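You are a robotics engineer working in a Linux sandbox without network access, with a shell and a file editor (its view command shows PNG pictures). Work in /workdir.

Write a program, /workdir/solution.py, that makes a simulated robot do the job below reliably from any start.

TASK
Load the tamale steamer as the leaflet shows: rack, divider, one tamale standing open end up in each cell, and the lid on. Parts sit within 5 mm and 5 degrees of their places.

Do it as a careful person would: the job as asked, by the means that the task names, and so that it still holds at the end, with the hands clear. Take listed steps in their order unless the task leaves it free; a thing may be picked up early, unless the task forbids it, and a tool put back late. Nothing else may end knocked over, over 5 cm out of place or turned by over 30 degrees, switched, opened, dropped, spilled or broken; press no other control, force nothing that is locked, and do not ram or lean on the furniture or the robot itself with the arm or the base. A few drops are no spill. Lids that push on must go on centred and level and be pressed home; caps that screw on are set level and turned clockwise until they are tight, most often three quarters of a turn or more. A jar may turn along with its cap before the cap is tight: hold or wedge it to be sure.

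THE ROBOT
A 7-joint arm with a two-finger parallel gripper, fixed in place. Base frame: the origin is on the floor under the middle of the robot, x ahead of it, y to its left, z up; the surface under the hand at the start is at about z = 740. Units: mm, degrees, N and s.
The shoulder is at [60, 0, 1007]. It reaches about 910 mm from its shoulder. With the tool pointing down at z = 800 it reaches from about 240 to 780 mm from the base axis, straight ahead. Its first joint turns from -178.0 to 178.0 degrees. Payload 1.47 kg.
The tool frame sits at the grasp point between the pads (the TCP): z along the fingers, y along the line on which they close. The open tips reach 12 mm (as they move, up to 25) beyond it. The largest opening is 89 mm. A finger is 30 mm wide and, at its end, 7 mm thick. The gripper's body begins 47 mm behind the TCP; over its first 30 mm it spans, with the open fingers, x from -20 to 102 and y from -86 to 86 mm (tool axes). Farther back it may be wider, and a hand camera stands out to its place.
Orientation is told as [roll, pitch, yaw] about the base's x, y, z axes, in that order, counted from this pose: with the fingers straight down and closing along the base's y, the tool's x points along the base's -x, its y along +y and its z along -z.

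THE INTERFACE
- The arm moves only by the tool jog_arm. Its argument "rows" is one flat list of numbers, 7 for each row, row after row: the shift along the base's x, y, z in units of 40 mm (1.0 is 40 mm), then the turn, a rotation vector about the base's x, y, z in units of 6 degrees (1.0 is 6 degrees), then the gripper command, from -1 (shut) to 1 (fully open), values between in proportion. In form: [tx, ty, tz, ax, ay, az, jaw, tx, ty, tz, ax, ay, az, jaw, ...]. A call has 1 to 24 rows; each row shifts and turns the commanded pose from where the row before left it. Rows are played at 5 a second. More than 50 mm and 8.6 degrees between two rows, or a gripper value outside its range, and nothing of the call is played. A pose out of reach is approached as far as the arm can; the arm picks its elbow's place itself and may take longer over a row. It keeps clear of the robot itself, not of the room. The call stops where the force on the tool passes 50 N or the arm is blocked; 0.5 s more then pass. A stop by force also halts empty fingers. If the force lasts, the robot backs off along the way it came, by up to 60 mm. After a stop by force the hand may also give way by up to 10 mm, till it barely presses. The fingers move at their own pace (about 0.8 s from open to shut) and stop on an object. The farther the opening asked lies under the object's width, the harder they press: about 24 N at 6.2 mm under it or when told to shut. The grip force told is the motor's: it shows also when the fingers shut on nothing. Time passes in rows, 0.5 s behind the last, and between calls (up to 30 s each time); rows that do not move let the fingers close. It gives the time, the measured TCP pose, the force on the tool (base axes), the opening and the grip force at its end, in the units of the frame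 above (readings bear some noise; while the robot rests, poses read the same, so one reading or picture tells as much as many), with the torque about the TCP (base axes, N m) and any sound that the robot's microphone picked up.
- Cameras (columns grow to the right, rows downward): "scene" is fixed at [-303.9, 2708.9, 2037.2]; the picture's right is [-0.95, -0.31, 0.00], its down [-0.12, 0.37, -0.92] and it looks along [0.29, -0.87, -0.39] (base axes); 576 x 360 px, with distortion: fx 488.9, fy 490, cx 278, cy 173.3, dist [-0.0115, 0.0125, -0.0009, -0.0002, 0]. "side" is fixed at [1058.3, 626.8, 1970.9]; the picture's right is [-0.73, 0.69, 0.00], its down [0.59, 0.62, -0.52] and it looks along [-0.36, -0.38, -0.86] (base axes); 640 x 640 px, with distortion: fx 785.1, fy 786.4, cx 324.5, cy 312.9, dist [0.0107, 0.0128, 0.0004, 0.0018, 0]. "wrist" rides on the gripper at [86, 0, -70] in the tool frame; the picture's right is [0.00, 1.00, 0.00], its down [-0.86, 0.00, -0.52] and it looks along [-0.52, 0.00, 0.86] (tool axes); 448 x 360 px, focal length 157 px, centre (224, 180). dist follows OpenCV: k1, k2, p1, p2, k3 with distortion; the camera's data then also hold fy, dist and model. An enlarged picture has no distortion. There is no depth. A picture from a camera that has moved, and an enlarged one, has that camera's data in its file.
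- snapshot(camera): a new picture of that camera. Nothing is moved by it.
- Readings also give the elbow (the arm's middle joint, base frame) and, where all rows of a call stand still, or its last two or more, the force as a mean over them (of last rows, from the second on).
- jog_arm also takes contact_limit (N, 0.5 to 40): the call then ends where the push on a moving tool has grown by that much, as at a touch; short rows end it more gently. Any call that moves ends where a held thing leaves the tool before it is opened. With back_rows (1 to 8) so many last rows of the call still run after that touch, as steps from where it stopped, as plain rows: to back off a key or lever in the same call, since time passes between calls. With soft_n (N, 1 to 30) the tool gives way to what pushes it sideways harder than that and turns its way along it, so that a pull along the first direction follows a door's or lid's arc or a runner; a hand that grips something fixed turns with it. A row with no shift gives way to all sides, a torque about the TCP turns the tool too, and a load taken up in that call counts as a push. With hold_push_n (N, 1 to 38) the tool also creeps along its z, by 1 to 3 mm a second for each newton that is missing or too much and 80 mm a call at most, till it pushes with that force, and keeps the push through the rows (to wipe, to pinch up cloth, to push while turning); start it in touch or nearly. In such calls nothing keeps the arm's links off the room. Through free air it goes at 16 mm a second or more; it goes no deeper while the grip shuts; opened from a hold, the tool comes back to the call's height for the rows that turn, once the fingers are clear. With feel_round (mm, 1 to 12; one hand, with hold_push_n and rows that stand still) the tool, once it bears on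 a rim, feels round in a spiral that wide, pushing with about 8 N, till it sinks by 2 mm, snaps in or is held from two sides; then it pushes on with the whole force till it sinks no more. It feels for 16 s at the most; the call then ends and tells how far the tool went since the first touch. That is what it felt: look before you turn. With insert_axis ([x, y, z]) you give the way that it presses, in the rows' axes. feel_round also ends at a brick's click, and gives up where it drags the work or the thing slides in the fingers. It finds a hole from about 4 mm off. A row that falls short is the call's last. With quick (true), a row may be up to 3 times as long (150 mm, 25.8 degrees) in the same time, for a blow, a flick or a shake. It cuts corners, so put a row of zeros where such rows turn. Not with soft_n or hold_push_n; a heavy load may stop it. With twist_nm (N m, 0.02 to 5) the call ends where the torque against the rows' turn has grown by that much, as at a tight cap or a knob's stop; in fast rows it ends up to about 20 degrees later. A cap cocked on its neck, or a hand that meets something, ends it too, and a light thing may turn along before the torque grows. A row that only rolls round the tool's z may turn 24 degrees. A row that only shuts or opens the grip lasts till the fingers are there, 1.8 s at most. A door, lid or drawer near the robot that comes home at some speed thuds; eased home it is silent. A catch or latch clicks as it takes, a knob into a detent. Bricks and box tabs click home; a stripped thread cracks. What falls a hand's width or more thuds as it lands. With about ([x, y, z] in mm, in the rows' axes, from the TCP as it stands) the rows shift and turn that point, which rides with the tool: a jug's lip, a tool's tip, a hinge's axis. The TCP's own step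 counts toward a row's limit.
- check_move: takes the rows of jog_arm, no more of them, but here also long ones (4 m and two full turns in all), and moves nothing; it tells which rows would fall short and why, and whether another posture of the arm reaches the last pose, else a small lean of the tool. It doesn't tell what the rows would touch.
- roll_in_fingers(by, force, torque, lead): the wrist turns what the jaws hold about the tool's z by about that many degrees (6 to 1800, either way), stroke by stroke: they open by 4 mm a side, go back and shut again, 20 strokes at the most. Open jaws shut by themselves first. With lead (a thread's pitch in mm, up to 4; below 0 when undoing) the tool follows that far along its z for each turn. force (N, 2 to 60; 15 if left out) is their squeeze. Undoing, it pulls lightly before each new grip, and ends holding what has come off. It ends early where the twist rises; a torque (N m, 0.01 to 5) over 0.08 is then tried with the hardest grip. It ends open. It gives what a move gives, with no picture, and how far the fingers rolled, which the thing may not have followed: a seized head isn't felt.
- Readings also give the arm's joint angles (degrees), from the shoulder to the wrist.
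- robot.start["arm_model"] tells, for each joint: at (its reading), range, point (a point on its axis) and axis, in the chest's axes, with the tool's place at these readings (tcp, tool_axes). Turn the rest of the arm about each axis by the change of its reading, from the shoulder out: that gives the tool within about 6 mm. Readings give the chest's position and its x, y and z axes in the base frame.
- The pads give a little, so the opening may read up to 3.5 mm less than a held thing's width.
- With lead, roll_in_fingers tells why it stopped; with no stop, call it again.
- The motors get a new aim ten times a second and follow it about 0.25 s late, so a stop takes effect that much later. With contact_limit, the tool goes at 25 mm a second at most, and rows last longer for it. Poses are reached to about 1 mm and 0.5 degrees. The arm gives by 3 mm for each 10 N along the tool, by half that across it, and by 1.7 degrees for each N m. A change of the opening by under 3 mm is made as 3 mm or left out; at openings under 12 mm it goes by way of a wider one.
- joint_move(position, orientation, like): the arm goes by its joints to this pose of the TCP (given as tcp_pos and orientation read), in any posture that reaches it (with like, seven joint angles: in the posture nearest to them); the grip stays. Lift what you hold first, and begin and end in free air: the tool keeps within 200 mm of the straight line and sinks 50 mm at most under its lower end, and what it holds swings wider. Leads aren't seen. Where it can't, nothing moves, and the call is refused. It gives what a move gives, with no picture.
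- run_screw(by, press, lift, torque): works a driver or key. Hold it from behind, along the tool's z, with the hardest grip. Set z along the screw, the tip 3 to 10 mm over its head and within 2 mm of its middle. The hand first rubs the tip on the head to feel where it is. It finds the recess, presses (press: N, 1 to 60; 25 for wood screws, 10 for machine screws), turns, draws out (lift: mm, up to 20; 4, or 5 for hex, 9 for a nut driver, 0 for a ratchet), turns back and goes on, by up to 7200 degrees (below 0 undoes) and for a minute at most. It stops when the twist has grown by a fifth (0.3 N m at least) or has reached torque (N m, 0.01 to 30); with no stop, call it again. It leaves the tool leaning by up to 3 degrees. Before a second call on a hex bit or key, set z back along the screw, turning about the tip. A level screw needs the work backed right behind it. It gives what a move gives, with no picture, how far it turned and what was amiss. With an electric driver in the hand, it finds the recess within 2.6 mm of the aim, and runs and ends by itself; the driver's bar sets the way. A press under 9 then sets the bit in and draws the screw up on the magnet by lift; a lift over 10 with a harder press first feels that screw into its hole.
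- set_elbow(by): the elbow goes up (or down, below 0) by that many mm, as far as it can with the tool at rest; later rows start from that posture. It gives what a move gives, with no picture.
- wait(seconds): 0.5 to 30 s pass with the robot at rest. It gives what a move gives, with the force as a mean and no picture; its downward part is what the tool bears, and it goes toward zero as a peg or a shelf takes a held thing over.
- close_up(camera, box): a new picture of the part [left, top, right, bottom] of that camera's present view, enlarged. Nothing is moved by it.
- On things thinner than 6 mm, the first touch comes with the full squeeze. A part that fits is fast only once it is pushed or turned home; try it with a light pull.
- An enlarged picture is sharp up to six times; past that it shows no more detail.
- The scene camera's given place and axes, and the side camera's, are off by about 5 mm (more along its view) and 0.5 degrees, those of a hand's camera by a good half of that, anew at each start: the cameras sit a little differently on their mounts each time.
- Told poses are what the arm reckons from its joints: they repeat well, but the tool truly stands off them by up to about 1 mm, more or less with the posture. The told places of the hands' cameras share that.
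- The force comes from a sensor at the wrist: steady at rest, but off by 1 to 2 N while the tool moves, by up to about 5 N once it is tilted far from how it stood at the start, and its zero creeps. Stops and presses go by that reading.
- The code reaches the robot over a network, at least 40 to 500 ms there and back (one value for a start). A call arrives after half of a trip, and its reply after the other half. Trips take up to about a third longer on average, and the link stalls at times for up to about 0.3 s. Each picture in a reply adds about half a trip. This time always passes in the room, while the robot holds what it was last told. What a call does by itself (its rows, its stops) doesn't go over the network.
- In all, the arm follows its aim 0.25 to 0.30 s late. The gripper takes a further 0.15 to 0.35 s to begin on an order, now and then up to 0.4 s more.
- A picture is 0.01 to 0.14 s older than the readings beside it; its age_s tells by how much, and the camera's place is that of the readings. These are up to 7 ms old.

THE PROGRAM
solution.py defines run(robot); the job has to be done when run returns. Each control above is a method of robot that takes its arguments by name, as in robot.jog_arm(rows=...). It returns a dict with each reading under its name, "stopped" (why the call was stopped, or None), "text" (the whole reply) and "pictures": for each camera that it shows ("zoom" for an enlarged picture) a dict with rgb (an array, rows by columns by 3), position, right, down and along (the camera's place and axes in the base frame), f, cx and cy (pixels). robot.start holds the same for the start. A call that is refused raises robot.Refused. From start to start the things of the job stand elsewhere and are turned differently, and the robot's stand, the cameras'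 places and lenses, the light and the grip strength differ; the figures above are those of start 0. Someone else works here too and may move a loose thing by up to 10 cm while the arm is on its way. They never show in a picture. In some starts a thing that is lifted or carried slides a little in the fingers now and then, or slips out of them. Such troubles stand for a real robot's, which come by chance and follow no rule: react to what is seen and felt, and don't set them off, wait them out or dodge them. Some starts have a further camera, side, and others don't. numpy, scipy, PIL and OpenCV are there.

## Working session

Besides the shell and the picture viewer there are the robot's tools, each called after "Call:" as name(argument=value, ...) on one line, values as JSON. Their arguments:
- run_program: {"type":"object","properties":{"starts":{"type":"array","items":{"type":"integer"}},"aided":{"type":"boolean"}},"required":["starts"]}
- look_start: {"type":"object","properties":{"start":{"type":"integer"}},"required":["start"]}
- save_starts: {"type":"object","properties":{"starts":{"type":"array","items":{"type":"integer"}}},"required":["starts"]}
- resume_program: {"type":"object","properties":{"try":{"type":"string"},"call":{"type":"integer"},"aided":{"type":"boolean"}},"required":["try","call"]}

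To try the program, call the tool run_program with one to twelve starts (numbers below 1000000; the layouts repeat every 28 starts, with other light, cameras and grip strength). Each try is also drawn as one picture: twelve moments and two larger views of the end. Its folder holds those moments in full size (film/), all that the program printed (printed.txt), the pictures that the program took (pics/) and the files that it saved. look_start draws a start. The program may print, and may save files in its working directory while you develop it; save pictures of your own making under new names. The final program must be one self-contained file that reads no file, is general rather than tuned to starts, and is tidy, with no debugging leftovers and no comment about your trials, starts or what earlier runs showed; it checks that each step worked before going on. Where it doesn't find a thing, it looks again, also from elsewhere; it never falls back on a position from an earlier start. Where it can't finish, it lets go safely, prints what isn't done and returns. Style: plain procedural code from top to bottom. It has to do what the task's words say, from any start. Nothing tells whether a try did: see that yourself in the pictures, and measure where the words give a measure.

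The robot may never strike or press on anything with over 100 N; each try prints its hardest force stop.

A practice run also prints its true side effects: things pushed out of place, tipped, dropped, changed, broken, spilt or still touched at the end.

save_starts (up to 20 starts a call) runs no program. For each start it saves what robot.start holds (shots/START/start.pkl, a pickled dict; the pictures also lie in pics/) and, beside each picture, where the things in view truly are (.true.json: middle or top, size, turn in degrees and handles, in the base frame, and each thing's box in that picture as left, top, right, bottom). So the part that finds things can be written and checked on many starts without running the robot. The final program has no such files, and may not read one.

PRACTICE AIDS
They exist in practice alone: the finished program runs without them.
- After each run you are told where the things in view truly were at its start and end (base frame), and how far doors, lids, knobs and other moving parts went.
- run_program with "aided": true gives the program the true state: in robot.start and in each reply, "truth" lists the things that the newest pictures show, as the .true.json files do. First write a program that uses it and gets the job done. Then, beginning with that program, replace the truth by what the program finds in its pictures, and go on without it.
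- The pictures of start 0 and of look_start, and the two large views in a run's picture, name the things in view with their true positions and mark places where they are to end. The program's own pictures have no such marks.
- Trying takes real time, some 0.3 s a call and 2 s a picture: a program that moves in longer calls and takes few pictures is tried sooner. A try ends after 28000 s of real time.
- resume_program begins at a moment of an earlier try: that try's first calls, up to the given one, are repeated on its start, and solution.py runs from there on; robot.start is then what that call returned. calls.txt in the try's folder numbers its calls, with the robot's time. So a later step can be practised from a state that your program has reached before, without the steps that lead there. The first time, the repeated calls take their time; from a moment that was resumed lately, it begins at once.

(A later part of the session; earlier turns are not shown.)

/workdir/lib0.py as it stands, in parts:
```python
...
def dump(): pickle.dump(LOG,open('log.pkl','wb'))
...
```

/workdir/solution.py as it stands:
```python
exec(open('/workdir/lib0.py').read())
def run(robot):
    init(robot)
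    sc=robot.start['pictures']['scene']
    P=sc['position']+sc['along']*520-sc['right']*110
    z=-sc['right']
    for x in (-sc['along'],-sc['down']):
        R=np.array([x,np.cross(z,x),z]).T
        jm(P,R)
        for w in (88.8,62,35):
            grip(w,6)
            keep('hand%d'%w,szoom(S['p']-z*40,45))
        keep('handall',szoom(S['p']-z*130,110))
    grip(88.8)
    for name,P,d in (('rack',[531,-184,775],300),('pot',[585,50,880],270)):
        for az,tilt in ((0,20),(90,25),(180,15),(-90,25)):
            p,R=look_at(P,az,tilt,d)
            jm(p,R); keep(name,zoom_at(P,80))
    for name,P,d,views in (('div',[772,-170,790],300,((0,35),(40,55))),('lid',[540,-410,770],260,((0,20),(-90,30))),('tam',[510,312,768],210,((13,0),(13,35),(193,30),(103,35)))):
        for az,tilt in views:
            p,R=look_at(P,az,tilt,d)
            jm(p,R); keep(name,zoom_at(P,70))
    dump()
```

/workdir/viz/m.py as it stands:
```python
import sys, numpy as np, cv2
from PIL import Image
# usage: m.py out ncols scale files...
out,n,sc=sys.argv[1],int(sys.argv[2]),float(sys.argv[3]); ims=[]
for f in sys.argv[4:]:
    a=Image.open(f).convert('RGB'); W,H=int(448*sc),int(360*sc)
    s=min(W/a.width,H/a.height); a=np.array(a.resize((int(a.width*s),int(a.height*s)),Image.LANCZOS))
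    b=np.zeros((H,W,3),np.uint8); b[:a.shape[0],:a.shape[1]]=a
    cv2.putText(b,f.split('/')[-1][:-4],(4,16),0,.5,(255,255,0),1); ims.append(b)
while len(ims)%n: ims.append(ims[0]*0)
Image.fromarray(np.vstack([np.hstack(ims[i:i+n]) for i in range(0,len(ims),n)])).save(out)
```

View /workdir/viz/a.png

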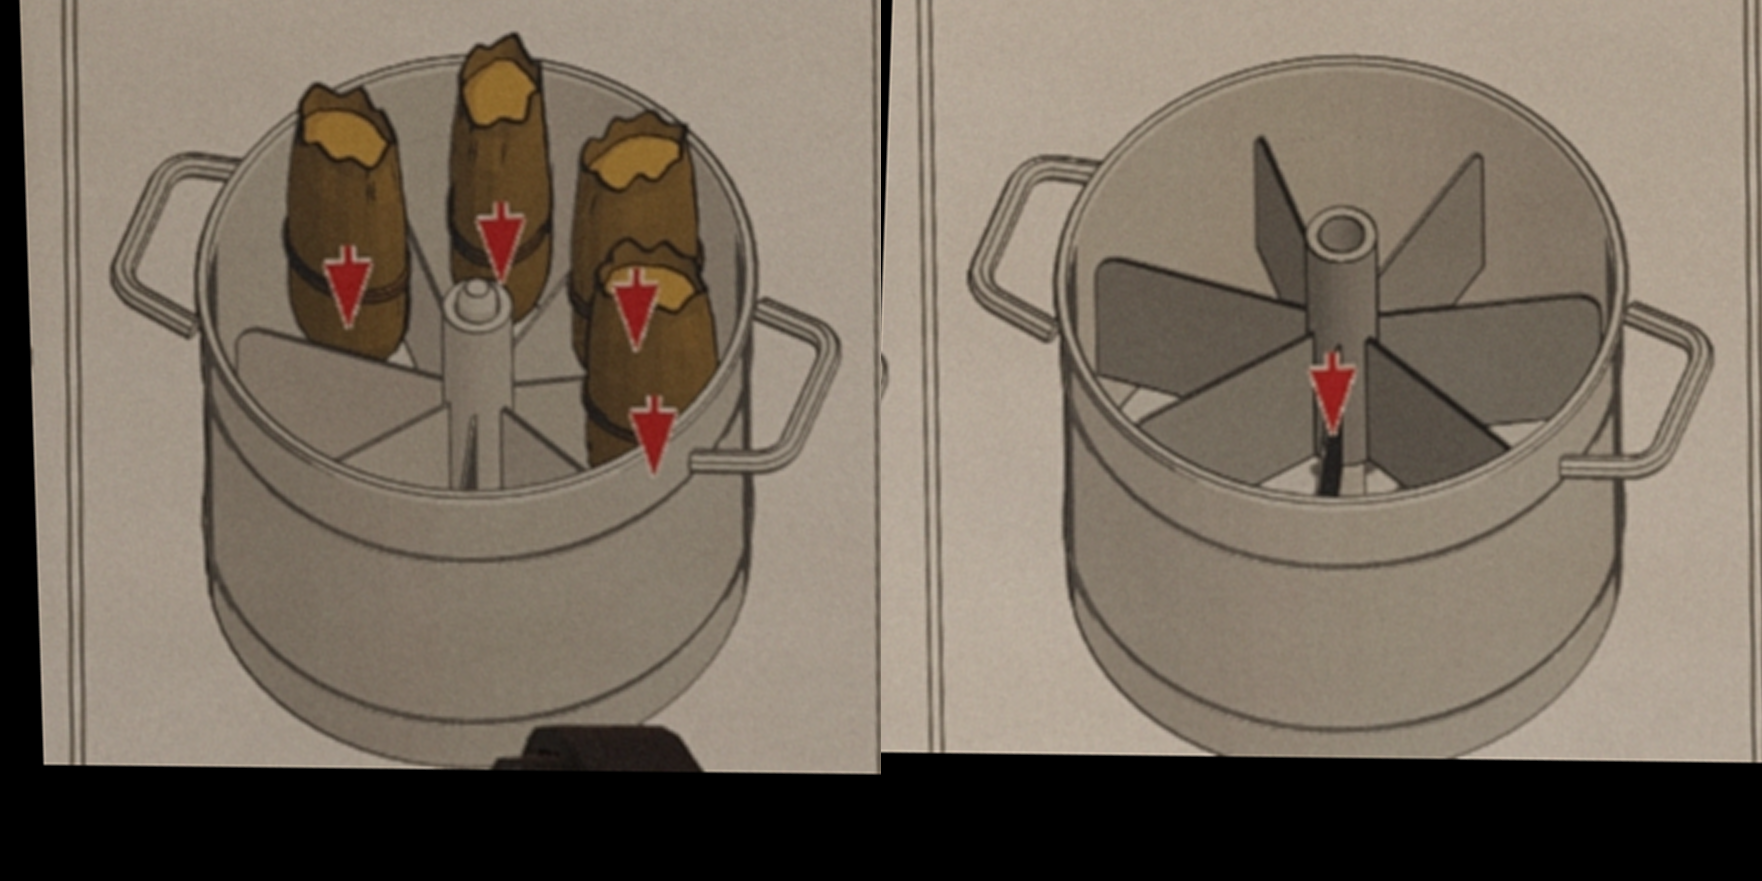

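```bash
mkdir -p /workdir/src; cd /workdir; cat > src/10_head.py <<'E'
"""Loads the tamale steamer: rack, divider, seven upright tamales, lid.

Only the wrist camera is used. Things are found by fitting their outlines to the edges in its
pictures. A tamale is first stood up on the board, then taken from above and lowered into its cell.
Poses are 4 x 4 matrices in the base frame; lengths are in mm and angles in degrees.
"""
import cv2
import numpy as np
from scipy.spatial import cKDTree
from scipy.spatial.transform import Rotation

# Sizes of the things; heights count from each thing's own foot.
TABLE_Z = 740.0
POT_RADIUS, POT_BORE, POT_HEIGHT, POT_FLOOR = 96.5, 92.5, 158.0, 3.0
RACK_RADIUS, RACK_DECK, RACK_HEIGHT = 90.0, 26.0, 148.0
RACK_HOLE_RINGS = ((21.6, 8), (39.6, 14), (57.6, 20), (75.6, 26))
VANE_RADIUS, VANE_HEIGHT, TUBE_RADIUS, TUBE_BORE, TUBE_HEIGHT = 88.0, 65.0, 12.0, 7.5, 112.0
LID_RADIUS, LID_EDGE, KNOB_RADIUS, LID_HEIGHT = 98.0, 10.0, 17.0, 53.0
TAMALE_WIDTH, TAMALE_THICKNESS, TAMALE_LENGTH = 47.0, 33.0, 114.0
BOARD_HALF_X, BOARD_HALF_Y, BOARD_HEIGHT = 155.0, 160.0, 12.0
LEAFLET_HALF_WIDTH, LEAFLET_DEPTH, LEAFLET_HEIGHT = 210.0, 165.0, 265.0
CELLS = 7
CELL_ANGLE = 360.0 / CELLS
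CELL_RADIUS = 64.0

FULL_OPENING = 88.8


# ---------------------------------------------------------------- poses

def shift(x, y, z):
    pose = np.eye(4)
    pose[:3, 3] = x, y, z
    return pose


def turn(axis, degrees):
    pose = np.eye(4)
    pose[:3, :3] = Rotation.from_euler(axis, degrees, degrees=True).as_matrix()
    return pose


def upright(x, y, z, yaw):
    return shift(x, y, z) @ turn("z", yaw)


def hand_down(yaw=0.0, lean=0.0):
    """Fingers down, the camera's side towards yaw; a positive lean raises the camera."""
    return turn("z", yaw) @ turn("y", -lean) @ np.diag([1.0, -1.0, -1.0, 1.0])


def raised(pose, height):
    return shift(0, 0, height) @ pose


def apply(pose, points):
    """Points (n x 3) carried by one pose or by a stack of poses."""
    return points @ np.swapaxes(pose[..., :3, :3], -1, -2) + pose[..., None, :3, 3]


def heading(vector):
    return np.degrees(np.arctan2(vector[1], vector[0]))


def tilt(pose):
    return np.degrees(np.arccos(np.clip(pose[2, 2], -1, 1)))


def wrap(angle, period=360.0):
    return (angle + period / 2) % period - period / 2


def apart(pose, other):
    """Level distance between two poses."""
    return np.linalg.norm(pose[:2, 3] - other[:2, 3])


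E
cat > src/20_arm.py <<'E'
# ---------------------------------------------------------------- the arm's kinematics

def read_arm_model(start):
    model = start["arm_model"]
    chest = np.eye(4)
    chest[:3, :3] = np.transpose(start["chest axes"])
    chest[:3, 3] = start["chest position"]
    axes = np.array(model["axis"]) @ chest[:3, :3].T
    tool = np.eye(4)
    tool[:3, :3] = Rotation.from_matrix(np.transpose(model["tool_axes"])).as_matrix()
    tool[:3, 3] = model["tcp"]
    return {"at": np.array(model["at"]), "range": np.array(model["range"]), "tool": chest @ tool,
            "points": apply(chest, np.array(model["point"])),
            "axes": axes / np.linalg.norm(axes, axis=1, keepdims=True)}


def forward(arm, joints):
    """Tool poses, and a point and the direction of each joint's axis, for n x 7 joint angles."""
    chain = np.tile(np.eye(4), (len(joints), 1, 1))
    points, axes = [], []
    for point, axis, angle in zip(arm["points"], arm["axes"], np.radians(joints - arm["at"]).T):
        points.append(chain[:, :3, :3] @ point + chain[:, :3, 3])
        axes.append(chain[:, :3, :3] @ axis)
        link = np.tile(np.eye(4), (len(joints), 1, 1))
        link[:, :3, :3] = Rotation.from_rotvec(angle[:, None] * axis).as_matrix()
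        link[:, :3, 3] = point - link[:, :3, :3] @ point
        chain = chain @ link
    return chain @ arm["tool"], np.stack(points, 1), np.stack(axes, 1)


def inverse(arm, poses):
    """Joint angles for a stack of tool poses, and which of the poses are in easy reach.

    The elbow stays up and the wrist is bent so that its bulk lies above the tool's axis.
    """
    poses = np.array(poses)
    wrist = poses[:, :3, 3] - 250 * poses[:, :3, 2] - arm["points"][0]
    joints = np.tile([0.0, 25.0, 0.0, 90.0, 0.0, 70.0, 0.0], (len(poses), 1))
    joints[:, 0] = heading(wrist.T)
    for joint, column in ((4, 2), (6, 0)):
        tools, _, axes = forward(arm, joints)
        axis, have, want = axes[:, joint], tools[:, :3, column], poses[:, :3, column]
        along = (have * axis).sum(1) * (want * axis).sum(1)
        joints[:, joint] = np.degrees(np.arctan2((np.cross(have, want) * axis).sum(1), (have * want).sum(1) - along))
    free = [0, 1, 3, 4, 5, 6]
    for _ in range(25):
        tools, points, axes = forward(arm, joints)
        twist = Rotation.from_matrix(poses[:, :3, :3] @ np.swapaxes(tools[:, :3, :3], 1, 2)).as_rotvec()
        error = np.hstack([(poses[:, :3, 3] - tools[:, :3, 3]) / 300, twist])
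        columns = np.concatenate([np.cross(axes, tools[:, None, :3, 3] - points) / 300, axes], 2)[:, free]
        step = np.linalg.solve(columns @ np.swapaxes(columns, 1, 2) + 1e-3 * np.eye(6), columns @ error[..., None])
        step = np.degrees(step[..., 0])
        joints[:, free] += step / np.maximum(1, np.abs(step).max(1, keepdims=True) / 25)
        joints = np.clip(wrap(joints), [-120, -45, 0, 36, -180, 15, -180], [120, 105, 0, 155, 180, 130, 180])
    inside = ((joints > arm["range"][:, 0] + 6) & (joints < arm["range"][:, 1] - 6)).all(1)
    return joints, inside & (np.linalg.norm(error, axis=1) < 2e-3)


# ---------------------------------------------------------------- clearance

def tip_reach(opening):
    """How far the fingertips stand out beyond the TCP."""
    return np.interp(opening, [0, 35, 47, 62, 75, FULL_OPENING], [25, 25, 23.5, 21, 17, 12])


def hand_spheres(opening):
    """Spheres (x, y, z, radius; tool frame) that cover the fingers, the gripper's body and the camera."""
    tip, half = tip_reach(opening), opening / 2
    apex = np.interp(opening, [0, 35, 62, FULL_OPENING], [50, 62, 72, 80])
    spheres = [(0, 0, -150, 40), (0, 0, -190, 42), (0, 0, -235, 44), (-42, 0, -104, 27), (90, 0, -78, 21),
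               (55, 0, -105, 10)]
    for side in (-1, 1):
        spheres += [(x, side * (half + 3.5), tip - back, 3.5) for x in (-12, 0, 12) for back in (3.5, 15, 28)]
        spheres += [(0, side * (half + 6), tip - back, 8) for back in (18, 30)]
        spheres += [(x, side * (half + 10), tip - 47, 8) for x in (-7, 7)]
        spheres += [(0, side * (apex + half + 10) / 2, tip - 63, 10), (0, side * apex, tip - 80, 10),
                    (0, side * 28, -70, 27), (0, side * 22, -110, 33), (0, side * 45, -160, 12)]
    return np.array(spheres + [(0, 0, -70, 25)], float)


def load_spheres(kind):
    """Spheres that cover a carried thing, in its own frame."""
    if kind == "tamale":
        return np.array([(x, 0, z, 16.5) for x in (-7, 7) for z in (-40, -20, 0, 20, 40)])
    radius, top = {"rack": (RACK_RADIUS, RACK_DECK), "divider": (VANE_RADIUS, VANE_HEIGHT),
                   "lid": (LID_RADIUS, LID_EDGE)}[kind]
    rings = [circle(r, z, 24) for r in (radius - 5, radius / 2) for z in (5, top - 5)]
    return np.column_stack([np.vstack(rings), np.full(96, 5.0)])


def blocks(kind, pose):
    """Upright blocks (x, y, yaw, half length, half width, rounding, top) that cover a thing."""
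    if kind == "tamale":
        if tilt(pose) < 45:
            return [(*pose[:2, 3], heading(pose[:, 0]), 7, 0, 16.5, pose[2, 3] + TAMALE_LENGTH / 2)]
        top = pose[2, 3] + 16.5 + 7 * abs(pose[2, 0]) + 45 * abs(pose[2, 2])
        return [(*pose[:2, 3], heading(pose[:, 2]), 49, 15.5, 8, top)]
    parts = {"pot": [(0, 0, 0, POT_RADIUS, POT_HEIGHT), (0, 120, 27, 9, POT_HEIGHT - 8)],
             "rack": [(0, 0, 0, RACK_RADIUS, RACK_DECK), (0, 0, 0, 7, RACK_HEIGHT)],
             "divider": [(0, 0, 0, VANE_RADIUS, VANE_HEIGHT), (0, 0, 0, TUBE_RADIUS, TUBE_HEIGHT)],
             "lid": [(0, 0, 0, LID_RADIUS, 18), (0, 0, 0, 55, 27), (0, 0, 0, KNOB_RADIUS, LID_HEIGHT)],
             "board": [(0, BOARD_HALF_X, BOARD_HALF_Y, 0, BOARD_HEIGHT)],
             "leaflet": [(LEAFLET_DEPTH * k / 8 + 30, 30, LEAFLET_HALF_WIDTH, 0, LEAFLET_HEIGHT * (k + 1) / 8)
                         for k in range(8)]}[kind]
    return [(*(pose @ [x, 0, 0, 1])[:2], heading(pose[:, 0]), length, width, rounding, pose[2, 3] + top)
            for x, length, width, rounding, top in parts]


def kind_of(name):
    return name.split()[0]


def gap_to_things(world, centres, radii, ignore=()):
    """For each set of spheres (centres: n x m x 3), the least gap to the table and the things on it."""
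    gap = centres[..., 2] - (0 if "table" in ignore else world["table"])
    for name, pose in world["things"].items():
        if name in ignore:
            continue
        for x, y, yaw, length, width, rounding, top in blocks(kind_of(name), pose):
            local = np.abs((centres[..., :2] - (x, y)) @ turn("z", yaw)[:2, :2]) - (length, width)
            side = np.linalg.norm(np.maximum(local, 0), axis=-1) + np.minimum(local.max(-1), 0) - rounding
            above = centres[..., 2] - top
            outside = np.hypot(np.maximum(side, 0), np.maximum(above, 0))
            gap = np.minimum(gap, outside + np.minimum(np.maximum(side, above), 0))
    return (gap - radii).min(-1)


def clearance(world, joints, opening, load=None, ignore=()):
    """The least gap of the arm, the hand and its load (kind, pose in the tool frame) in each posture."""
    tools, points, axes = forward(world["arm"], joints)
    spheres = hand_spheres(opening)
    if load:
        carried = load_spheres(load[0])
        spheres = np.vstack([spheres, np.column_stack([apply(load[1], carried[:, :3]), carried[:, 3]])])
    elbow, wrist = points[:, 3], points[:, 4]
    links = [wrist, wrist + 55 * axes[:, 5], wrist - 55 * axes[:, 5], wrist - 90 * axes[:, 4],
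             wrist - 180 * axes[:, 4], (elbow + wrist) / 2, elbow]
    centres = np.concatenate([apply(tools, spheres[:, :3]), np.stack(links, 1)], 1)
    return gap_to_things(world, centres, np.r_[spheres[:, 3], 50, 46, 46, 60, 55, 55, 70], ignore)


def room(world, poses, opening, load=None, ignore=()):
    """The clearance at each of the tool poses; -inf where one is out of reach."""
    joints, reached = inverse(world["arm"], poses)
    gaps = np.full(len(joints), -np.inf)
    if reached.any():
        gaps[reached] = clearance(world, joints[reached], opening, load, ignore)
    return gaps


# ---------------------------------------------------------------- moving

def note(world, reply):
    """Keeps the robot's newest readings."""
    world["tool"] = shift(*reply["tcp_pos"]) @ turn("xyz", reply["orientation"]) @ np.diag([-1.0, 1.0, -1.0, 1.0])
    world["joints"] = np.array(reply["joint angles"])
    world["reply"] = reply
    return reply["stopped"]


def jog(world, goal, step=40.0, **options):
    """Moves the tool straight to a pose, step mm a row. Returns why it stopped early, or None."""
    way = goal[:3, 3] - world["tool"][:3, 3]
    twist = Rotation.from_matrix(goal[:3, :3] @ world["tool"][:3, :3].T).as_rotvec(degrees=True)
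    count = int(max(1, np.ceil(np.linalg.norm(way) / step), np.ceil(np.linalg.norm(twist) / 7)))
    row = [*(way / count / 40).tolist(), *(twist / count / 6).tolist(), world["jaw"]]
    for done in range(0, count, 24):
        stopped = note(world, world["robot"].jog_arm(rows=row * min(24, count - done), **options))
        if stopped:
            return stopped
    return None


def set_opening(world, opening):
    world["jaw"] = float(np.clip(2 * opening / FULL_OPENING - 1, -1, 1))
    note(world, world["robot"].jog_arm(rows=[0, 0, 0, 0, 0, 0, world["jaw"]] * 3))


def travel(world, goal):
    """Moves by the joints to a tool pose, rising on the way as far as is needed to clear everything."""
    (end,), (reached,) = inverse(world["arm"], [goal])
    if not reached:
        raise RuntimeError("a place is out of the arm's reach")
    start, opening = world["joints"], world["reply"]["grip_width"]
    load = world["held"] and (kind_of(world["held"]), world["grip"])
    enough = min(20, clearance(world, np.array([start, end]), opening, load).min() - 2)
    lifts = sorted(((a, b) for a in range(0, 41, 5) for b in range(0, 41, 5)), key=lambda lift: sum(lift) + max(lift))
    for lift in lifts:
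        vias = [joints + by * np.array([0, -1, 0, 0, 0, np.cos(np.radians(joints[4])), 0])
                for joints, by in zip((start, end), lift) if by]
        route = [start, *vias, end]
        path = np.vstack([np.linspace(a, b, 4 + int(np.abs(b - a).max() / 2)) for a, b in zip(route, route[1:])])
        if clearance(world, path, opening, load).min() >= enough:
            break
    else:
        raise RuntimeError("no clear way for the arm")
    for joints, pose in zip(route[1:], [*forward(world["arm"], np.array(route[1:]))[0][:-1], goal]):
        angles = Rotation.from_matrix(pose[:3, :3] @ np.diag([-1.0, 1.0, -1.0])).as_euler("xyz", degrees=True)
        stopped = note(world, world["robot"].joint_move(position=pose[:3, 3].tolist(), orientation=angles.tolist(),
                                                        like=joints.tolist()))
        if stopped:
            return stopped
    return None


E
cat > src/dev_aided.py <<'E'
import pickle, time
def circle(radius, z, count):
    angles = np.arange(count) * 2 * np.pi / count
    return np.column_stack([radius * np.cos(angles), radius * np.sin(angles), np.full(count, float(z))])
LOG=[]
def truth_things(truth):
    out={}; k=0
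    for t in truth:
        x,y,z=t['centre']; yaw=t['yaw']; n=t['name'].split()[-1]; f=t['foot_top_z'][0]
        if n=='tamale': out[f'tamale {k}']=upright(x,y,z,yaw)@turn('x',-t['tilt']); k+=1
        elif n=='divider': out[n]=upright(x,y,f,yaw+180)@shift(-4.35,0,0)
        elif n=='leaflet': out[n]=upright(x,y,f,yaw+90)@shift(-96.5,0,0)
        elif n=='board': out[n]=upright(x,y,f,yaw+90)
        elif n in('pot','rack','lid'): out[n]=upright(x,y,f,yaw)
    return out
def shot(w,tag,pts=None,box=None,margin=10):
    if box is None:
        cam=w['tool']@shift(86,0,-70); A=w['tool'][:3,:3]@np.array([[0,1,0],[-.856,0,-.517],[-.517,0,.856]]).T
        d=(pts-cam[:3,3])@A; uv=d[:,:2]/d[:,2:]*157+(224,180); lo,hi=uv.min(0)-margin,uv.max(0)+margin
        h=min(360,max(60,hi[1]-lo[1],(hi[0]-lo[0])*360/448)); s=np.array([h*448/360,h]); o=np.clip((lo+hi-s)/2,0,(448,360)-s); box=[*o,*(o+s)]
    r=w['robot'].close_up(camera='wrist',box=[int(round(b)) for b in box])
    LOG.append(dict(tag=tag,pic=r['pictures']['zoom'],tool=w['tool'],w=w['reply']['grip_width'],q=w['joints'],truth=r['truth'],held=w['held'],grip=w['grip'],things=dict(w['things'])))
    T=truth_things(r['truth']); 
    return T
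def cyl(T,r,h): return apply(T,np.vstack([circle(r,0,12),circle(r,h,12)]))
def tbox(T): return apply(T,np.array([(x,y,z) for x in(-24,24) for y in(-17,17) for z in (-57,57)]))
def st(w,s,stopped=None):
    r=w['reply']; print(f"{r['time_s']:6.1f} {s:14s}",r['tcp_pos'],r['orientation'],'F',r['wrist_force'],'w',r['grip_width'],r['finger_force'],'q',r['joint angles'],stopped or '')
    for l in r['text'].split('\n'):
        if any(k in l for k in('sound','heard','leant','slid','left','thud')): print('      !!',l)
def az(T): return heading(T[:3,3]-(60,0,0))
def settle(w,goal):
    for _ in range(3):
        e=np.linalg.norm(goal[:3,3]-w['tool'][:3,3]); 
        if e<.6: break
        jog(w,goal); st(w,'  settle %.1f'%e)
def take(w,name,G,squeeze,lift):
    s=jog(w,G,step=8,contact_limit=5); st(w,'down',s)
    set_opening(w,squeeze); st(w,'grip')
    w['held']=name; w['grip']=np.linalg.inv(w['tool'])@w['things'].pop(name)
    s=jog(w,raised(w['tool'],lift),step=20); st(w,'lift',s)
def release(w,opening,up):
    w['things'][w['held']]=w['tool']@w['grip']; w['held']=None
    set_opening(w,opening); st(w,'open')
    s=jog(w,raised(w['tool'],up),step=20); st(w,'up',s)
def near(T,P):
    c=[v for k,v in T.items() if 'tamale' in k]
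    return min(c,key=lambda v:np.linalg.norm(v[:3,3]-P[:3,3]))
def run(robot):
    w=dict(robot=robot,arm=read_arm_model(robot.start),table=TABLE_Z,things={},held=None,grip=None,jaw=1.0); note(w,robot.start)
    try: job(w)
    except Exception as e:
        import traceback; traceback.print_exc(file=__import__('sys').stdout)
    pickle.dump(LOG,open('log.pkl','wb'))
def job(w):
    th=w['things']; inv=np.linalg.inv
    jog(w,raised(w['tool'],max(0,1100-w['tool'][2,3])))
    tam=[]
    for a in (-35,3,36):
        s=travel(w,shift(60,0,0)@turn('z',a)@shift(470,0,1190)@hand_down(0,15)); st(w,'survey',s)
        T=shot(w,'survey',box=[62,0,386,260])
        th.update({k:v for k,v in T.items() if 'tamale' not in k})
        for k,v in T.items():
            if 'tamale' in k and all(apart(v,u)>20 for u in tam): tam.append(v)
    for k,v in enumerate(tam): th[f'tamale {k}']=v
    print(list(th))
    R=th['rack']; p=R[:3,3]
    for yaw,lean,off in ((-90,0,0),(90,0,0),(0,28,-30),(0,0,0)):
        s=travel(w,shift(*p)@turn('z',az(R)+yaw)@shift(off,0,215)@hand_down(0,lean)); st(w,'cal',s)
        T=shot(w,'rack',cyl(R,92,26))
    set_opening(w,45)
    G=shift(*p)@shift(0,0,143)@hand_down(az(R))
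    take(w,'rack',G,0,50)
    shot(w,'rack held',cyl(w['tool']@w['grip'],92,26))
    P=th['pot']; goal=shift(*P[:3,3])@shift(0,0,158+20+143)@hand_down(az(P))
    s=travel(w,goal); st(w,'over pot',s)
    T=shot(w,'rack over pot',cyl(P,130,200)); P=th['pot']=T['pot']
    goal=shift(*P[:3,3])@shift(0,0,158+20+143)@hand_down(az(P)); settle(w,goal)
    s=jog(w,raised(goal,-185),step=8,contact_limit=4); st(w,'rack down',s)
    release(w,45,130)
    T=shot(w,'rack in pot',cyl(P,130,158)); print(LOG[-1]['truth'][:2]); th['rack']=T['rack']
    D=th['divider']; p=D[:3,3]
    for lean in (0,5,10,15,20):
        G=shift(*p)@shift(0,0,104)@hand_down(az(D),lean)
        if room(w,[G,raised(G,90)],55,ignore=('divider',)).min()>5: break
    print('lean',lean)
    set_opening(w,88.8)
    s=travel(w,raised(G,90)); st(w,'over div',s)
    T=shot(w,'divider',cyl(D,92,112)); set_opening(w,55)
    take(w,'divider',G,0,50)
    shot(w,'divider held',cyl(w['tool']@w['grip'],92,70))
    cands=[P@turn('z',180+k*CELL_ANGLE)@shift(0,0,158+20) for k in range(7)]
    goal=min([c@inv(w['grip']) for c in cands],key=lambda g:abs(wrap(heading(g[:,0])-az(P))))
    s=travel(w,goal); st(w,'over pot',s)
    T=shot(w,'divider over pot',cyl(P,130,240)); print(LOG[-1]['truth'][:3]); settle(w,goal)
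    s=jog(w,raised(goal,-160),step=8,contact_limit=4); st(w,'div down',s)
    release(w,55,130)
    T=shot(w,'divider in pot',cyl(P,130,158)); print(LOG[-1]['truth'][:3]); th['divider']=T['divider']
    todo=[k for k in th if 'tamale' in k]
    for cell in range(7):
        t0=time.process_time(); plan=None
        for lean in (-20,-15,-10,-5,0):
            for n in todo:
                t=th[n]; H=inv(turn('x',90)@turn('z',90)@shift(5,0,14)@hand_down(0,lean))
                G=shift(*t[:3,3])@turn('z',heading(t[:,2]))@shift(5,0,14)@hand_down(0,lean); H=inv(G)@t
                if room(w,[G,raised(G,80)],62,ignore=(n,)).min()<2: continue
                B=th['board']; S=[B@upright(x,y,12+57,a) for x in range(-120,121,40) for y in range(-120,121,40) for a in range(0,360,20)]
                S=np.array(S); sp=load_spheres('tamale')
                g=gap_to_things(w,apply(S,sp[:,:3]),sp[:,3],(n,'board','table')); S,g=S[g>20],g[g>20]
                g=np.minimum(g,room(w,S@inv(H),88,ignore=(n,))); S,g=S[g>12],g[g>12]
                if not len(S): continue
                g=np.minimum(g,room(w,shift(0,0,80)@S@inv(H),88,ignore=(n,)))
                g=np.minimum(g,np.maximum(*[np.minimum(room(w,S@shift(0,0,45)@hand_down(y),60,ignore=(n,)),room(w,S@shift(0,0,135)@hand_down(y),60,ignore=(n,))) for y in(0,180)]))
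                sc=np.minimum(g,35)-.03*np.linalg.norm(S[:,:2,3]-t[:2,3],axis=1); k=sc.argmax()
                if g[k]>12: plan=(n,G,S[k]); print('plan',n,lean,g[k],S[k][:3,3],heading(S[k][:,0]),time.process_time()-t0); break
            if plan: break
        if not plan: print('no plan'); return
        n,G,S=plan; todo.remove(n)
        set_opening(w,62)
        s=travel(w,raised(G,80)); st(w,'over tam',s)
        T=shot(w,'tamale',tbox(th[n]),margin=20); t=th[n]=near(T,th[n]); G=shift(*t[:3,3])@turn('z',heading(t[:,2]))@shift(5,0,14)@hand_down(0,lean)
        jog(w,raised(G,30))
        take(w,n,G,42.5,60)
        s=travel(w,raised(S@inv(w['grip']),45)); st(w,'stand',s)
        T=shot(w,'tamale held side',tbox(w['tool']@w['grip']),margin=20); print('    in hand',(near(T,w['tool'])[:3,3]-(w['tool']@w['grip'])[:3,3]).round(1),tilt(near(T,w['tool'])))
        s=jog(w,raised(S@inv(w['grip']),-6),step=5,contact_limit=2); st(w,'stand down',s)
        release(w,88.8,80)
        T=shot(w,'tamale standing side',tbox(S),margin=20); S=th[n]=near(T,S); print('    standing',S[:3,3],tilt(S))
        Gs=[S@shift(0,0,45)@hand_down(y) for y in(0,180)]; G=Gs[int(np.argmax([room(w,[g,raised(g,90)],60,ignore=(n,)).min() for g in Gs]))]
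        s=travel(w,raised(G,75)); st(w,'over standing',s)
        set_opening(w,60)
        T=shot(w,'tamale standing',tbox(S),margin=20)
        take(w,n,G,26,40)
        shot(w,'tamale held top',tbox(w['tool']@w['grip']),margin=20)
        C=[P@turn('z',cell*CELL_ANGLE)@shift(64,0,29+57)@turn('z',y)@inv(w['grip']) for y in (0,180)]
        C=C if cell%2 else C[::-1]
        goal=[c for c in C if room(w,[raised(c,145)],30)[0]>0][0]
        s=travel(w,raised(goal,145)); st(w,'over cell',s)
        T=shot(w,'tamale over pot',cyl(P,130,158)); print('    in hand',(near(T,w['tool'])[:3,3]-(w['tool']@w['grip'])[:3,3]).round(1),tilt(near(T,w['tool'])))
        shot(w,'tamale held top',tbox(w['tool']@w['grip']),margin=20)
        settle(w,raised(goal,145))
        s=jog(w,raised(goal,-6),step=8,contact_limit=2.5); st(w,'cell down',s)
        release(w,38,120)
        T=shot(w,'pot',cyl(P,130,158)); u=near(T,goal); loc=inv(P@turn('z',cell*CELL_ANGLE))@u; print('    placed',loc[:3,3].round(1),heading(loc[:,0]),tilt(u),T['pot'][:3,3]); 
    L=th['lid']; p=L[:3,3]
    for lean in (0,5,10,15,20):
        G=shift(*p)@shift(0,0,57)@hand_down(az(L),lean)
        if room(w,[G,raised(G,110)],65,ignore=('lid',)).min()>5: break
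    set_opening(w,65)
    s=travel(w,raised(G,110)); st(w,'over lid',s)
    T=shot(w,'lid',cyl(L,100,30))
    take(w,'lid',G,0,50)
    shot(w,'lid held',cyl(w['tool']@w['grip'],100,30))
    goal=shift(*P[:3,3])@shift(0,0,158+25+57)@hand_down(az(P),lean)
    s=travel(w,goal); st(w,'over pot',s)
    T=shot(w,'lid over pot',cyl(P,130,200)); settle(w,goal)
    s=jog(w,raised(goal,-45),step=8,contact_limit=5); st(w,'lid down',s)
    release(w,65,120)
    T=shot(w,'lid on pot',cyl(P,130,200)); print(LOG[-1]['truth'])
E
cat src/10_head.py src/20_arm.py src/dev_aided.py > solution.py; python3 - <<'E'
exec(open('/workdir/solution.py').read())
np.set_printoptions(precision=1,suppress=True,linewidth=150)
arm=read_arm_model(pickle.load(open('/workdir/shots/8/start.pkl','rb')))
P=[shift(60,0,0)@turn('z',a)@shift(470,0,1190)@hand_down(0,15) for a in(-35,3,36)]+[shift(500,300,830)@hand_down(a,70) for a in range(0,360,30)]+[shift(450,0,880)@hand_down(a,0) for a in range(0,360,45)]
t=time.time(); q,ok=inverse(arm,P); print(np.c_[q,ok],time.time()-t)
E
```

```text
[[ -35.   -10.6    0.    96.1   -0.    79.5    0.     1. ]
 [   3.   -10.6    0.    96.1    0.    79.5   -0.     1. ]
 [  36.   -10.6    0.    96.1    0.    79.5   -0.     1. ]
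 [  49.5   20.1    0.   136.3 -120.6   56.1  158.6    1. ]
 [  36.2   15.5    0.   142.9 -172.1   48.5  176.9    0. ]
 [  22.5   18.1    0.   139.4  134.3   53.  -163.     1. ]
 [  12.7   27.7    0.   124.2   91.3   66.5 -150.     1. ]
 [  10.5   42.7    0.    97.8   62.6   86.3 -143.1    1. ]
 [  14.2   64.5    0.    57.7   45.3  112.8 -140.2    1. ]
 [  21.2   95.3    0.    36.    36.4  130.  -136.7    0. ]
 [  32.5   94.8    0.    36.     5.3  130.  -173.     0. ]
 [  44.5   97.4    0.    36.   -29.6  130.   143.2    0. ]
 [  52.8   76.3    0.    36.   -43.4  124.3  137.5    1. ]
 [  57.4   47.9    0.    88.3  -56.7   93.   142.     1. ]
 [  57.2   31.5    0.   117.8  -81.8   71.5  147.4    1. ]
 [  -0.    -8.     0.   141.1   -0.    46.9   -0.     1. ]
 [  -0.    -8.     0.   141.1   -0.    46.9  -45.     1. ]
 [  -0.    -8.     0.   141.1   -0.    46.9  -90.     1. ]
 [  -0.    -8.     0.   141.1   -0.    46.9 -135.     1. ]
 [  -0.    -8.     0.   141.1   -0.    46.9 -180.     0. ]
 [  -0.    -8.     0.   141.1   -0.    46.9  135.     1. ]
 [  -0.    -8.     0.   141.1   -0.    46.9   90.     1. ]
 [  -0.    -8.     0.   141.1   -0.    46.9   45.     1. ]] 0.011395454406738281
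```

Call:
run_program(starts=[8], aided=true)

```text
start 8: the program ran to its end; ended at 78 s after 48 calls; force stops 0; side effects: none; picture: runs/008_start8/film.png
truly, at the start (base frame, mm): steamer pot middle [585.0, 50.0, 819.0], turned 0.0 degrees; steamer rack middle [531.0, -184.0, 814.0], turned -90.0 degrees; steamer divider middle [772.0, -170.0, 796.0], turned -94.0 degrees; husk tamale middle [474.0, 463.0, 768.0], turned -77.0 degrees; husk tamale middle [492.0, 388.0, 768.0], turned -77.0 degrees; husk tamale middle [510.0, 312.0, 768.0], turned -77.0 degrees; husk tamale middle [528.0, 236.0, 768.0], turned -77.0 degrees; husk tamale middle [627.0, 460.0, 768.0], turned -77.0 degrees; husk tamale middle [645.0, 384.0, 768.0], turned -77.0 degrees; husk tamale middle [663.0, 308.0, 768.0], turned -77.0 degrees; steamer lid middle [540.0, -410.0, 766.0], turned 93.0 degrees
truly, at the end (base frame, mm): steamer pot middle [585.0, 50.0, 819.0], turned 0.0 degrees; steamer rack middle [587.0, 50.0, 818.0], turned -61.0 degrees; steamer divider middle [774.0, -172.0, 796.0], turned -89.0 degrees; husk tamale middle [474.0, 463.0, 768.0], turned -77.0 degrees; husk tamale middle [492.0, 388.0, 768.0], turned -77.0 degrees; husk tamale middle [510.0, 312.0, 768.0], turned -77.0 degrees; husk tamale middle [528.0, 236.0, 768.0], turned -77.0 degrees; husk tamale middle [627.0, 460.0, 768.0], turned -77.0 degrees; husk tamale middle [645.0, 384.0, 768.0], turned -77.0 degrees; husk tamale middle [663.0, 308.0, 768.0], turned -77.0 degrees; steamer lid middle [540.0, -410.0, 766.0], turned 93.0 degrees; tamale board middle [574.0, 367.0, 746.0], turned -77.0 degrees
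3, 57.5, -0.9] 
  61.9 lift           [771.9, -174.7, 894.7] [0.1, 10.0, 166.5] F [-0.4, 0.3, 0.6] w 0.0 22.5 q [-13.1, 52.6, -1.3, 53.3, 1.1, 64.2, -0.7] stopped in row 3: the held thing left the tool; the commanded pose is now the measured one
      !! stopped in row 3: the held thing left the tool; the commanded pose is now the measured one
  65.8 over pot       [585.3, 49.8, 1021.7] [0.0, 9.9, -151.0] F [0.0, 0.4, 0.1] w 0.0 21.7 q [1.3, 2.6, 2.5, 107.4, 4.7, 61.1, -27.1] 
[{'name': 'steamer pot', 'centre': [585.0, 50.0, 819.0], 'size': [257.0, 193.0, 158.0], 'yaw': 0.0, 'tilt': 0, 'foot_top_z': [740.0, 898.0]}, {'name': 'steamer rack', 'centre': [586.0, 50.0, 818.0], 'size': [180.0, 180.0, 148.0], 'yaw': -61.0, 'tilt': 0, 'foot_top_z': [744.0, 892.0]}, {'name': 'steamer divider', 'centre': [774.0, -172.0, 796.0], 'size': [168.0, 172.0, 112.0], 'yaw': -89.0, 'tilt': 0, 'foot_top_z': [740.0, 852.0]}]
  67.6   settle 1.1   [584.9, 49.9, 1023.7] [0.0, 9.9, -151.0] F [-0.4, 0.5, 0.1] w 0.0 21.9 q [1.3, 2.4, 2.5, 107.2, 4.7, 61.4, -27.0] 
  68.4   settle 1.0   [584.5, 49.4, 1022.7] [-0.1, 10.4, -150.6] F [-0.4, 0.5, -0.1] w 0.0 21.6 q [1.2, 2.1, 2.5, 107.9, 5.2, 60.8, -28.0] 
  73.5 div down       [585.2, 49.3, 917.1] [-0.1, 9.8, -151.1] F [-0.3, 0.5, 0.5] w 0.0 21.3 q [1.5, 8.0, 2.6, 118.4, 5.4, 44.9, -28.4] stopped in row 15: the force on the tool changed by as much as was asked; the commanded pose now lies on the row's line, as far along as the tool got
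  75.6 open           [585.1, 49.3, 917.2] [-0.1, 9.8, -151.1] F [-0.4, 0.6, -0.1] w 54.8 0.1 q [1.5, 8.0, 2.6, 118.4, 5.4, 44.9, -28.4] 
  77.6 up             [584.4, 49.2, 1047.2] [-0.4, 9.8, -151.2] F [-0.1, 0.6, -0.1] w 54.8 0.0 q [1.2, 2.1, 2.4, 103.7, 4.9, 65.6, -27.0] 
[{'name': 'steamer pot', 'centre': [585.0, 50.0, 819.0], 'size': [257.0, 193.0, 158.0], 'yaw': 0.0, 'tilt': 0, 'foot_top_z': [740.0, 898.0]}, {'name': 'steamer rack', 'centre': [587.0, 50.0, 818.0], 'size': [180.0, 180.0, 148.0], 'yaw': -61.0, 'tilt': 0, 'foot_top_z': [744.0, 892.0]}, {'name': 'steamer divider', 'centre': [774.0, -172.0, 796.0], 'size': [168.0, 172.0, 112.0], 'yaw': -89.0, 'tilt': 0, 'foot_top_z': [740.0, 852.0]}]
Traceback (most recent call last):
  File "solution.py", line 333, in run
    try: job(w)
         ~~~^^^
  File "solution.py", line 389, in job
    B=th['board']; S=[B@upright(x,y,12+57,a) for x in range(-120,121,40) for y in range(-120,121,40) for a in range(0,360,20)]
      ~~^^^^^^^^^
KeyError: 'board'
```

```bash
cd /workdir; cut -c1-260 runs/008_start8/printed.txt | head -40;  python3 viz/m.py viz/a.png 4 1.05 $(ls runs/008_start8/pics/*.png | sed -n 3,30p)
```

```text
   4.8 survey         [445.1, -269.0, 1190.0] [0.0, 15.0, 145.1] F [-0.1, 0.2, 0.2] w 88.8 0.0 q [-35.9, -10.7, 0.8, 96.2, 0.2, 79.5, -0.3] 
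   7.3 survey         [529.4, 23.4, 1189.6] [-0.1, 15.1, -177.0] F [-0.5, 0.4, 0.1] w 88.8 0.1 q [2.4, -10.8, 0.3, 96.4, 0.2, 79.3, -0.3] 
   8.9 survey         [439.6, 275.9, 1190.1] [-0.1, 15.1, -144.1] F [-0.8, 0.3, -0.1] w 88.8 0.1 q [36.1, -10.9, -0.1, 96.4, 0.1, 79.4, 0.0] 
['pot', 'rack', 'divider', 'lid', 'tamale 0', 'tamale 1', 'tamale 2', 'tamale 3', 'tamale 4', 'tamale 5', 'tamale 6']
  12.4 cal            [530.7, -184.5, 954.5] [0.0, 0.0, 68.7] F [-0.1, 0.1, 0.1] w 88.8 0.1 q [-20.5, 7.4, -0.9, 110.0, 0.2, 62.5, 89.8] 
  16.9 cal            [531.4, -183.8, 955.1] [0.1, 0.1, -111.4] F [-0.3, -0.1, 0.0] w 88.8 0.0 q [-21.0, 7.4, -0.4, 110.0, 0.1, 62.5, -90.0] 
  19.6 cal            [503.4, -173.3, 955.4] [0.0, 27.9, 158.7] F [-1.0, 0.2, 0.3] w 88.8 0.1 q [-23.2, -13.2, 1.9, 144.2, 1.1, 21.1, -0.9] 
  21.4 cal            [531.0, -184.5, 954.9] [-0.1, 0.0, 158.7] F [-0.2, 0.4, 0.1] w 88.8 0.1 q [-23.2, 7.5, 1.8, 109.9, -0.2, 62.6, 0.0] 
  26.9 down           [530.5, -183.4, 882.3] [-0.1, -0.1, 158.7] F [0.0, 0.2, 0.0] w 45.6 0.0 q [-22.8, 12.2, 1.6, 116.4, -0.3, 51.5, 0.2] 
  28.7 grip           [530.9, -183.0, 882.7] [-0.1, -0.1, 158.7] F [0.0, 0.1, 0.0] w 13.9 27.5 q [-22.8, 12.2, 1.6, 116.3, -0.3, 51.6, 0.2] 
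  29.9 lift           [530.7, -183.4, 933.9] [-0.1, -0.1, 158.7] F [0.1, 0.0, -1.3] w 13.9 27.7 q [-22.6, 8.5, 1.4, 112.2, -0.1, 59.3, 0.1] 
  33.8 over pot       [585.2, 49.6, 1060.2] [0.0, -0.1, -174.5] F [0.2, 0.3, -1.5] w 13.9 28.5 q [5.1, 9.8, 0.3, 89.6, 0.0, 80.7, -0.1] 
  34.7   settle 0.9   [585.0, 49.7, 1062.2] [-0.1, -0.1, -174.5] F [-0.1, 0.3, -1.0] w 13.9 27.6 q [5.1, 9.8, 0.3, 89.4, 0.0, 81.0, -0.1] 
  35.6   settle 1.2   [584.2, 50.8, 1060.2] [0.3, 0.2, -174.5] F [-0.1, 0.0, -1.4] w 13.9 27.3 q [5.3, 9.3, 0.4, 90.4, -0.4, 80.1, 0.3] 
  36.4   settle 1.4   [585.1, 49.7, 1061.1] [-0.1, -0.1, -174.5] F [-0.1, 0.0, -1.1] w 13.9 27.8 q [5.1, 9.8, 0.3, 89.5, 0.0, 80.9, -0.1] 
  44.4 rack down      [586.4, 49.7, 888.8] [0.0, -0.1, -174.5] F [-0.2, 0.2, 0.4] w 13.9 28.0 q [5.0, 15.9, 0.4, 110.2, -0.1, 54.0, 0.0] stopped in row 24: the force on the tool changed by as much as was asked; the commanded pose now lies on the row's line, as
  46.2 open           [585.8, 50.0, 888.8] [0.0, -0.1, -174.5] F [0.1, 0.2, 0.1] w 45.1 0.1 q [5.0, 15.7, 0.4, 110.3, -0.1, 54.0, 0.0] 
  48.2 up             [585.5, 49.7, 1018.4] [0.0, -0.1, -174.5] F [0.1, 0.0, -0.4] w 45.1 0.1 q [4.9, 9.8, 0.5, 96.5, -0.1, 73.8, 0.0] 
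[{'name': 'steamer pot', 'centre': [585.0, 50.0, 819.0], 'size': [257.0, 193.0, 158.0], 'yaw': 0.0, 'tilt': 0, 'foot_top_z': [740.0, 898.0]}, {'name': 'steamer rack', 'centre': [586.0, 50.0, 818.0], 'size': [180.0, 180.0, 148.0], 'yaw': -61.0, 'tilt': 0, 'foot
lean 10
  52.2 over div       [771.5, -174.9, 934.0] [0.0, 9.9, 166.6] F [-0.1, -0.2, 0.1] w 88.8 0.1 q [-13.3, 52.7, -1.1, 46.6, 1.1, 70.8, -0.8] 
  58.4 down           [771.5, -174.4, 843.1] [-0.1, 9.9, 166.5] F [-0.2, 0.4, 0.3] w 54.8 0.0 q [-13.2, 54.6, -1.1, 58.2, 1.2, 57.4, -0.9] 
  60.4 grip           [771.5, -174.5, 844.7] [-0.1, 10.0, 166.5] F [0.1, 0.1, 2.0] w 23.6 28.4 q [-13.2, 54.5, -1.1, 58.1, 1.3, 57.5, -0.9] 
  61.9 lift           [771.9, -174.7, 894.7] [0.1, 10.0, 166.5] F [-0.4, 0.3, 0.6] w 0.0 22.5 q [-13.1, 52.6, -1.3, 53.3, 1.1, 64.2, -0.7] stopped in row 3: the held thing left the tool; the commanded pose is now the measured one
      !! stopped in row 3: the held thing left the tool; the commanded pose is now the measured one
  65.8 over pot       [585.3, 49.8, 1021.7] [0.0, 9.9, -151.0] F [0.0, 0.4, 0.1] w 0.0 21.7 q [1.3, 2.6, 2.5, 107.4, 4.7, 61.1, -27.1] 
[{'name': 'steamer pot', 'centre': [585.0, 50.0, 819.0], 'size': [257.0, 193.0, 158.0], 'yaw': 0.0, 'tilt': 0, 'foot_top_z': [740.0, 898.0]}, {'name': 'steamer rack', 'centre': [586.0, 50.0, 818.0], 'size': [180.0, 180.0, 148.0], 'yaw': -61.0, 'tilt': 0, 'foot
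  67.6   settle 1.1   [584.9, 49.9, 1023.7] [0.0, 9.9, -151.0] F [-0.4, 0.5, 0.1] w 0.0 21.9 q [1.3, 2.4, 2.5, 107.2, 4.7, 61.4, -27.0] 
  68.4   settle 1.0   [584.5, 49.4, 1022.7] [-0.1, 10.4, -150.6] F [-0.4, 0.5, -0.1] w 0.0 21.6 q [1.2, 2.1, 2.5, 107.9, 5.2, 60.8, -28.0] 
  73.5 div down       [585.2, 49.3, 917.1] [-0.1, 9.8, -151.1] F [-0.3, 0.5, 0.5] w 0.0 21.3 q [1.5, 8.0, 2.6, 118.4, 5.4, 44.9, -28.4] stopped in row 15: the force on the tool changed by as much as was asked; the commanded pose now lies on the row's line, as 
  75.6 open           [585.1, 49.3, 917.2] [-0.1, 9.8, -151.1] F [-0.4, 0.6, -0.1] w 54.8 0.1 q [1.5, 8.0, 2.6, 118.4, 5.4, 44.9, -28.4] 
  77.6 up             [584.4, 49.2, 1047.2] [-0.4, 9.8, -151.2] F [-0.1, 0.6, -0.1] w 54.8 0.0 q [1.2, 2.1, 2.4, 103.7, 4.9, 65.6, -27.0] 
[{'name': 'steamer pot', 'centre': [585.0, 50.0, 819.0], 'size': [257.0, 193.0, 158.0], 'yaw': 0.0, 'tilt': 0, 'foot_top_z': [740.0, 898.0]}, {'name': 'steamer rack', 'centre': [587.0, 50.0, 818.0], 'size': [180.0, 180.0, 148.0], 'yaw': -61.0, 'tilt': 0, 'foot
Traceback (most recent call last):
  File "solution.py", line 333, in run
    try: job(w)
         ~~~^^^
  File "solution.py", line 389, in job
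    B=th['board']; S=[B@upright(x,y,12+57,a) for x in range(-120,121,40) for y in range(-120,121,40) for a in range(0,360,20)]
      ~~^^^^^^^^^
```

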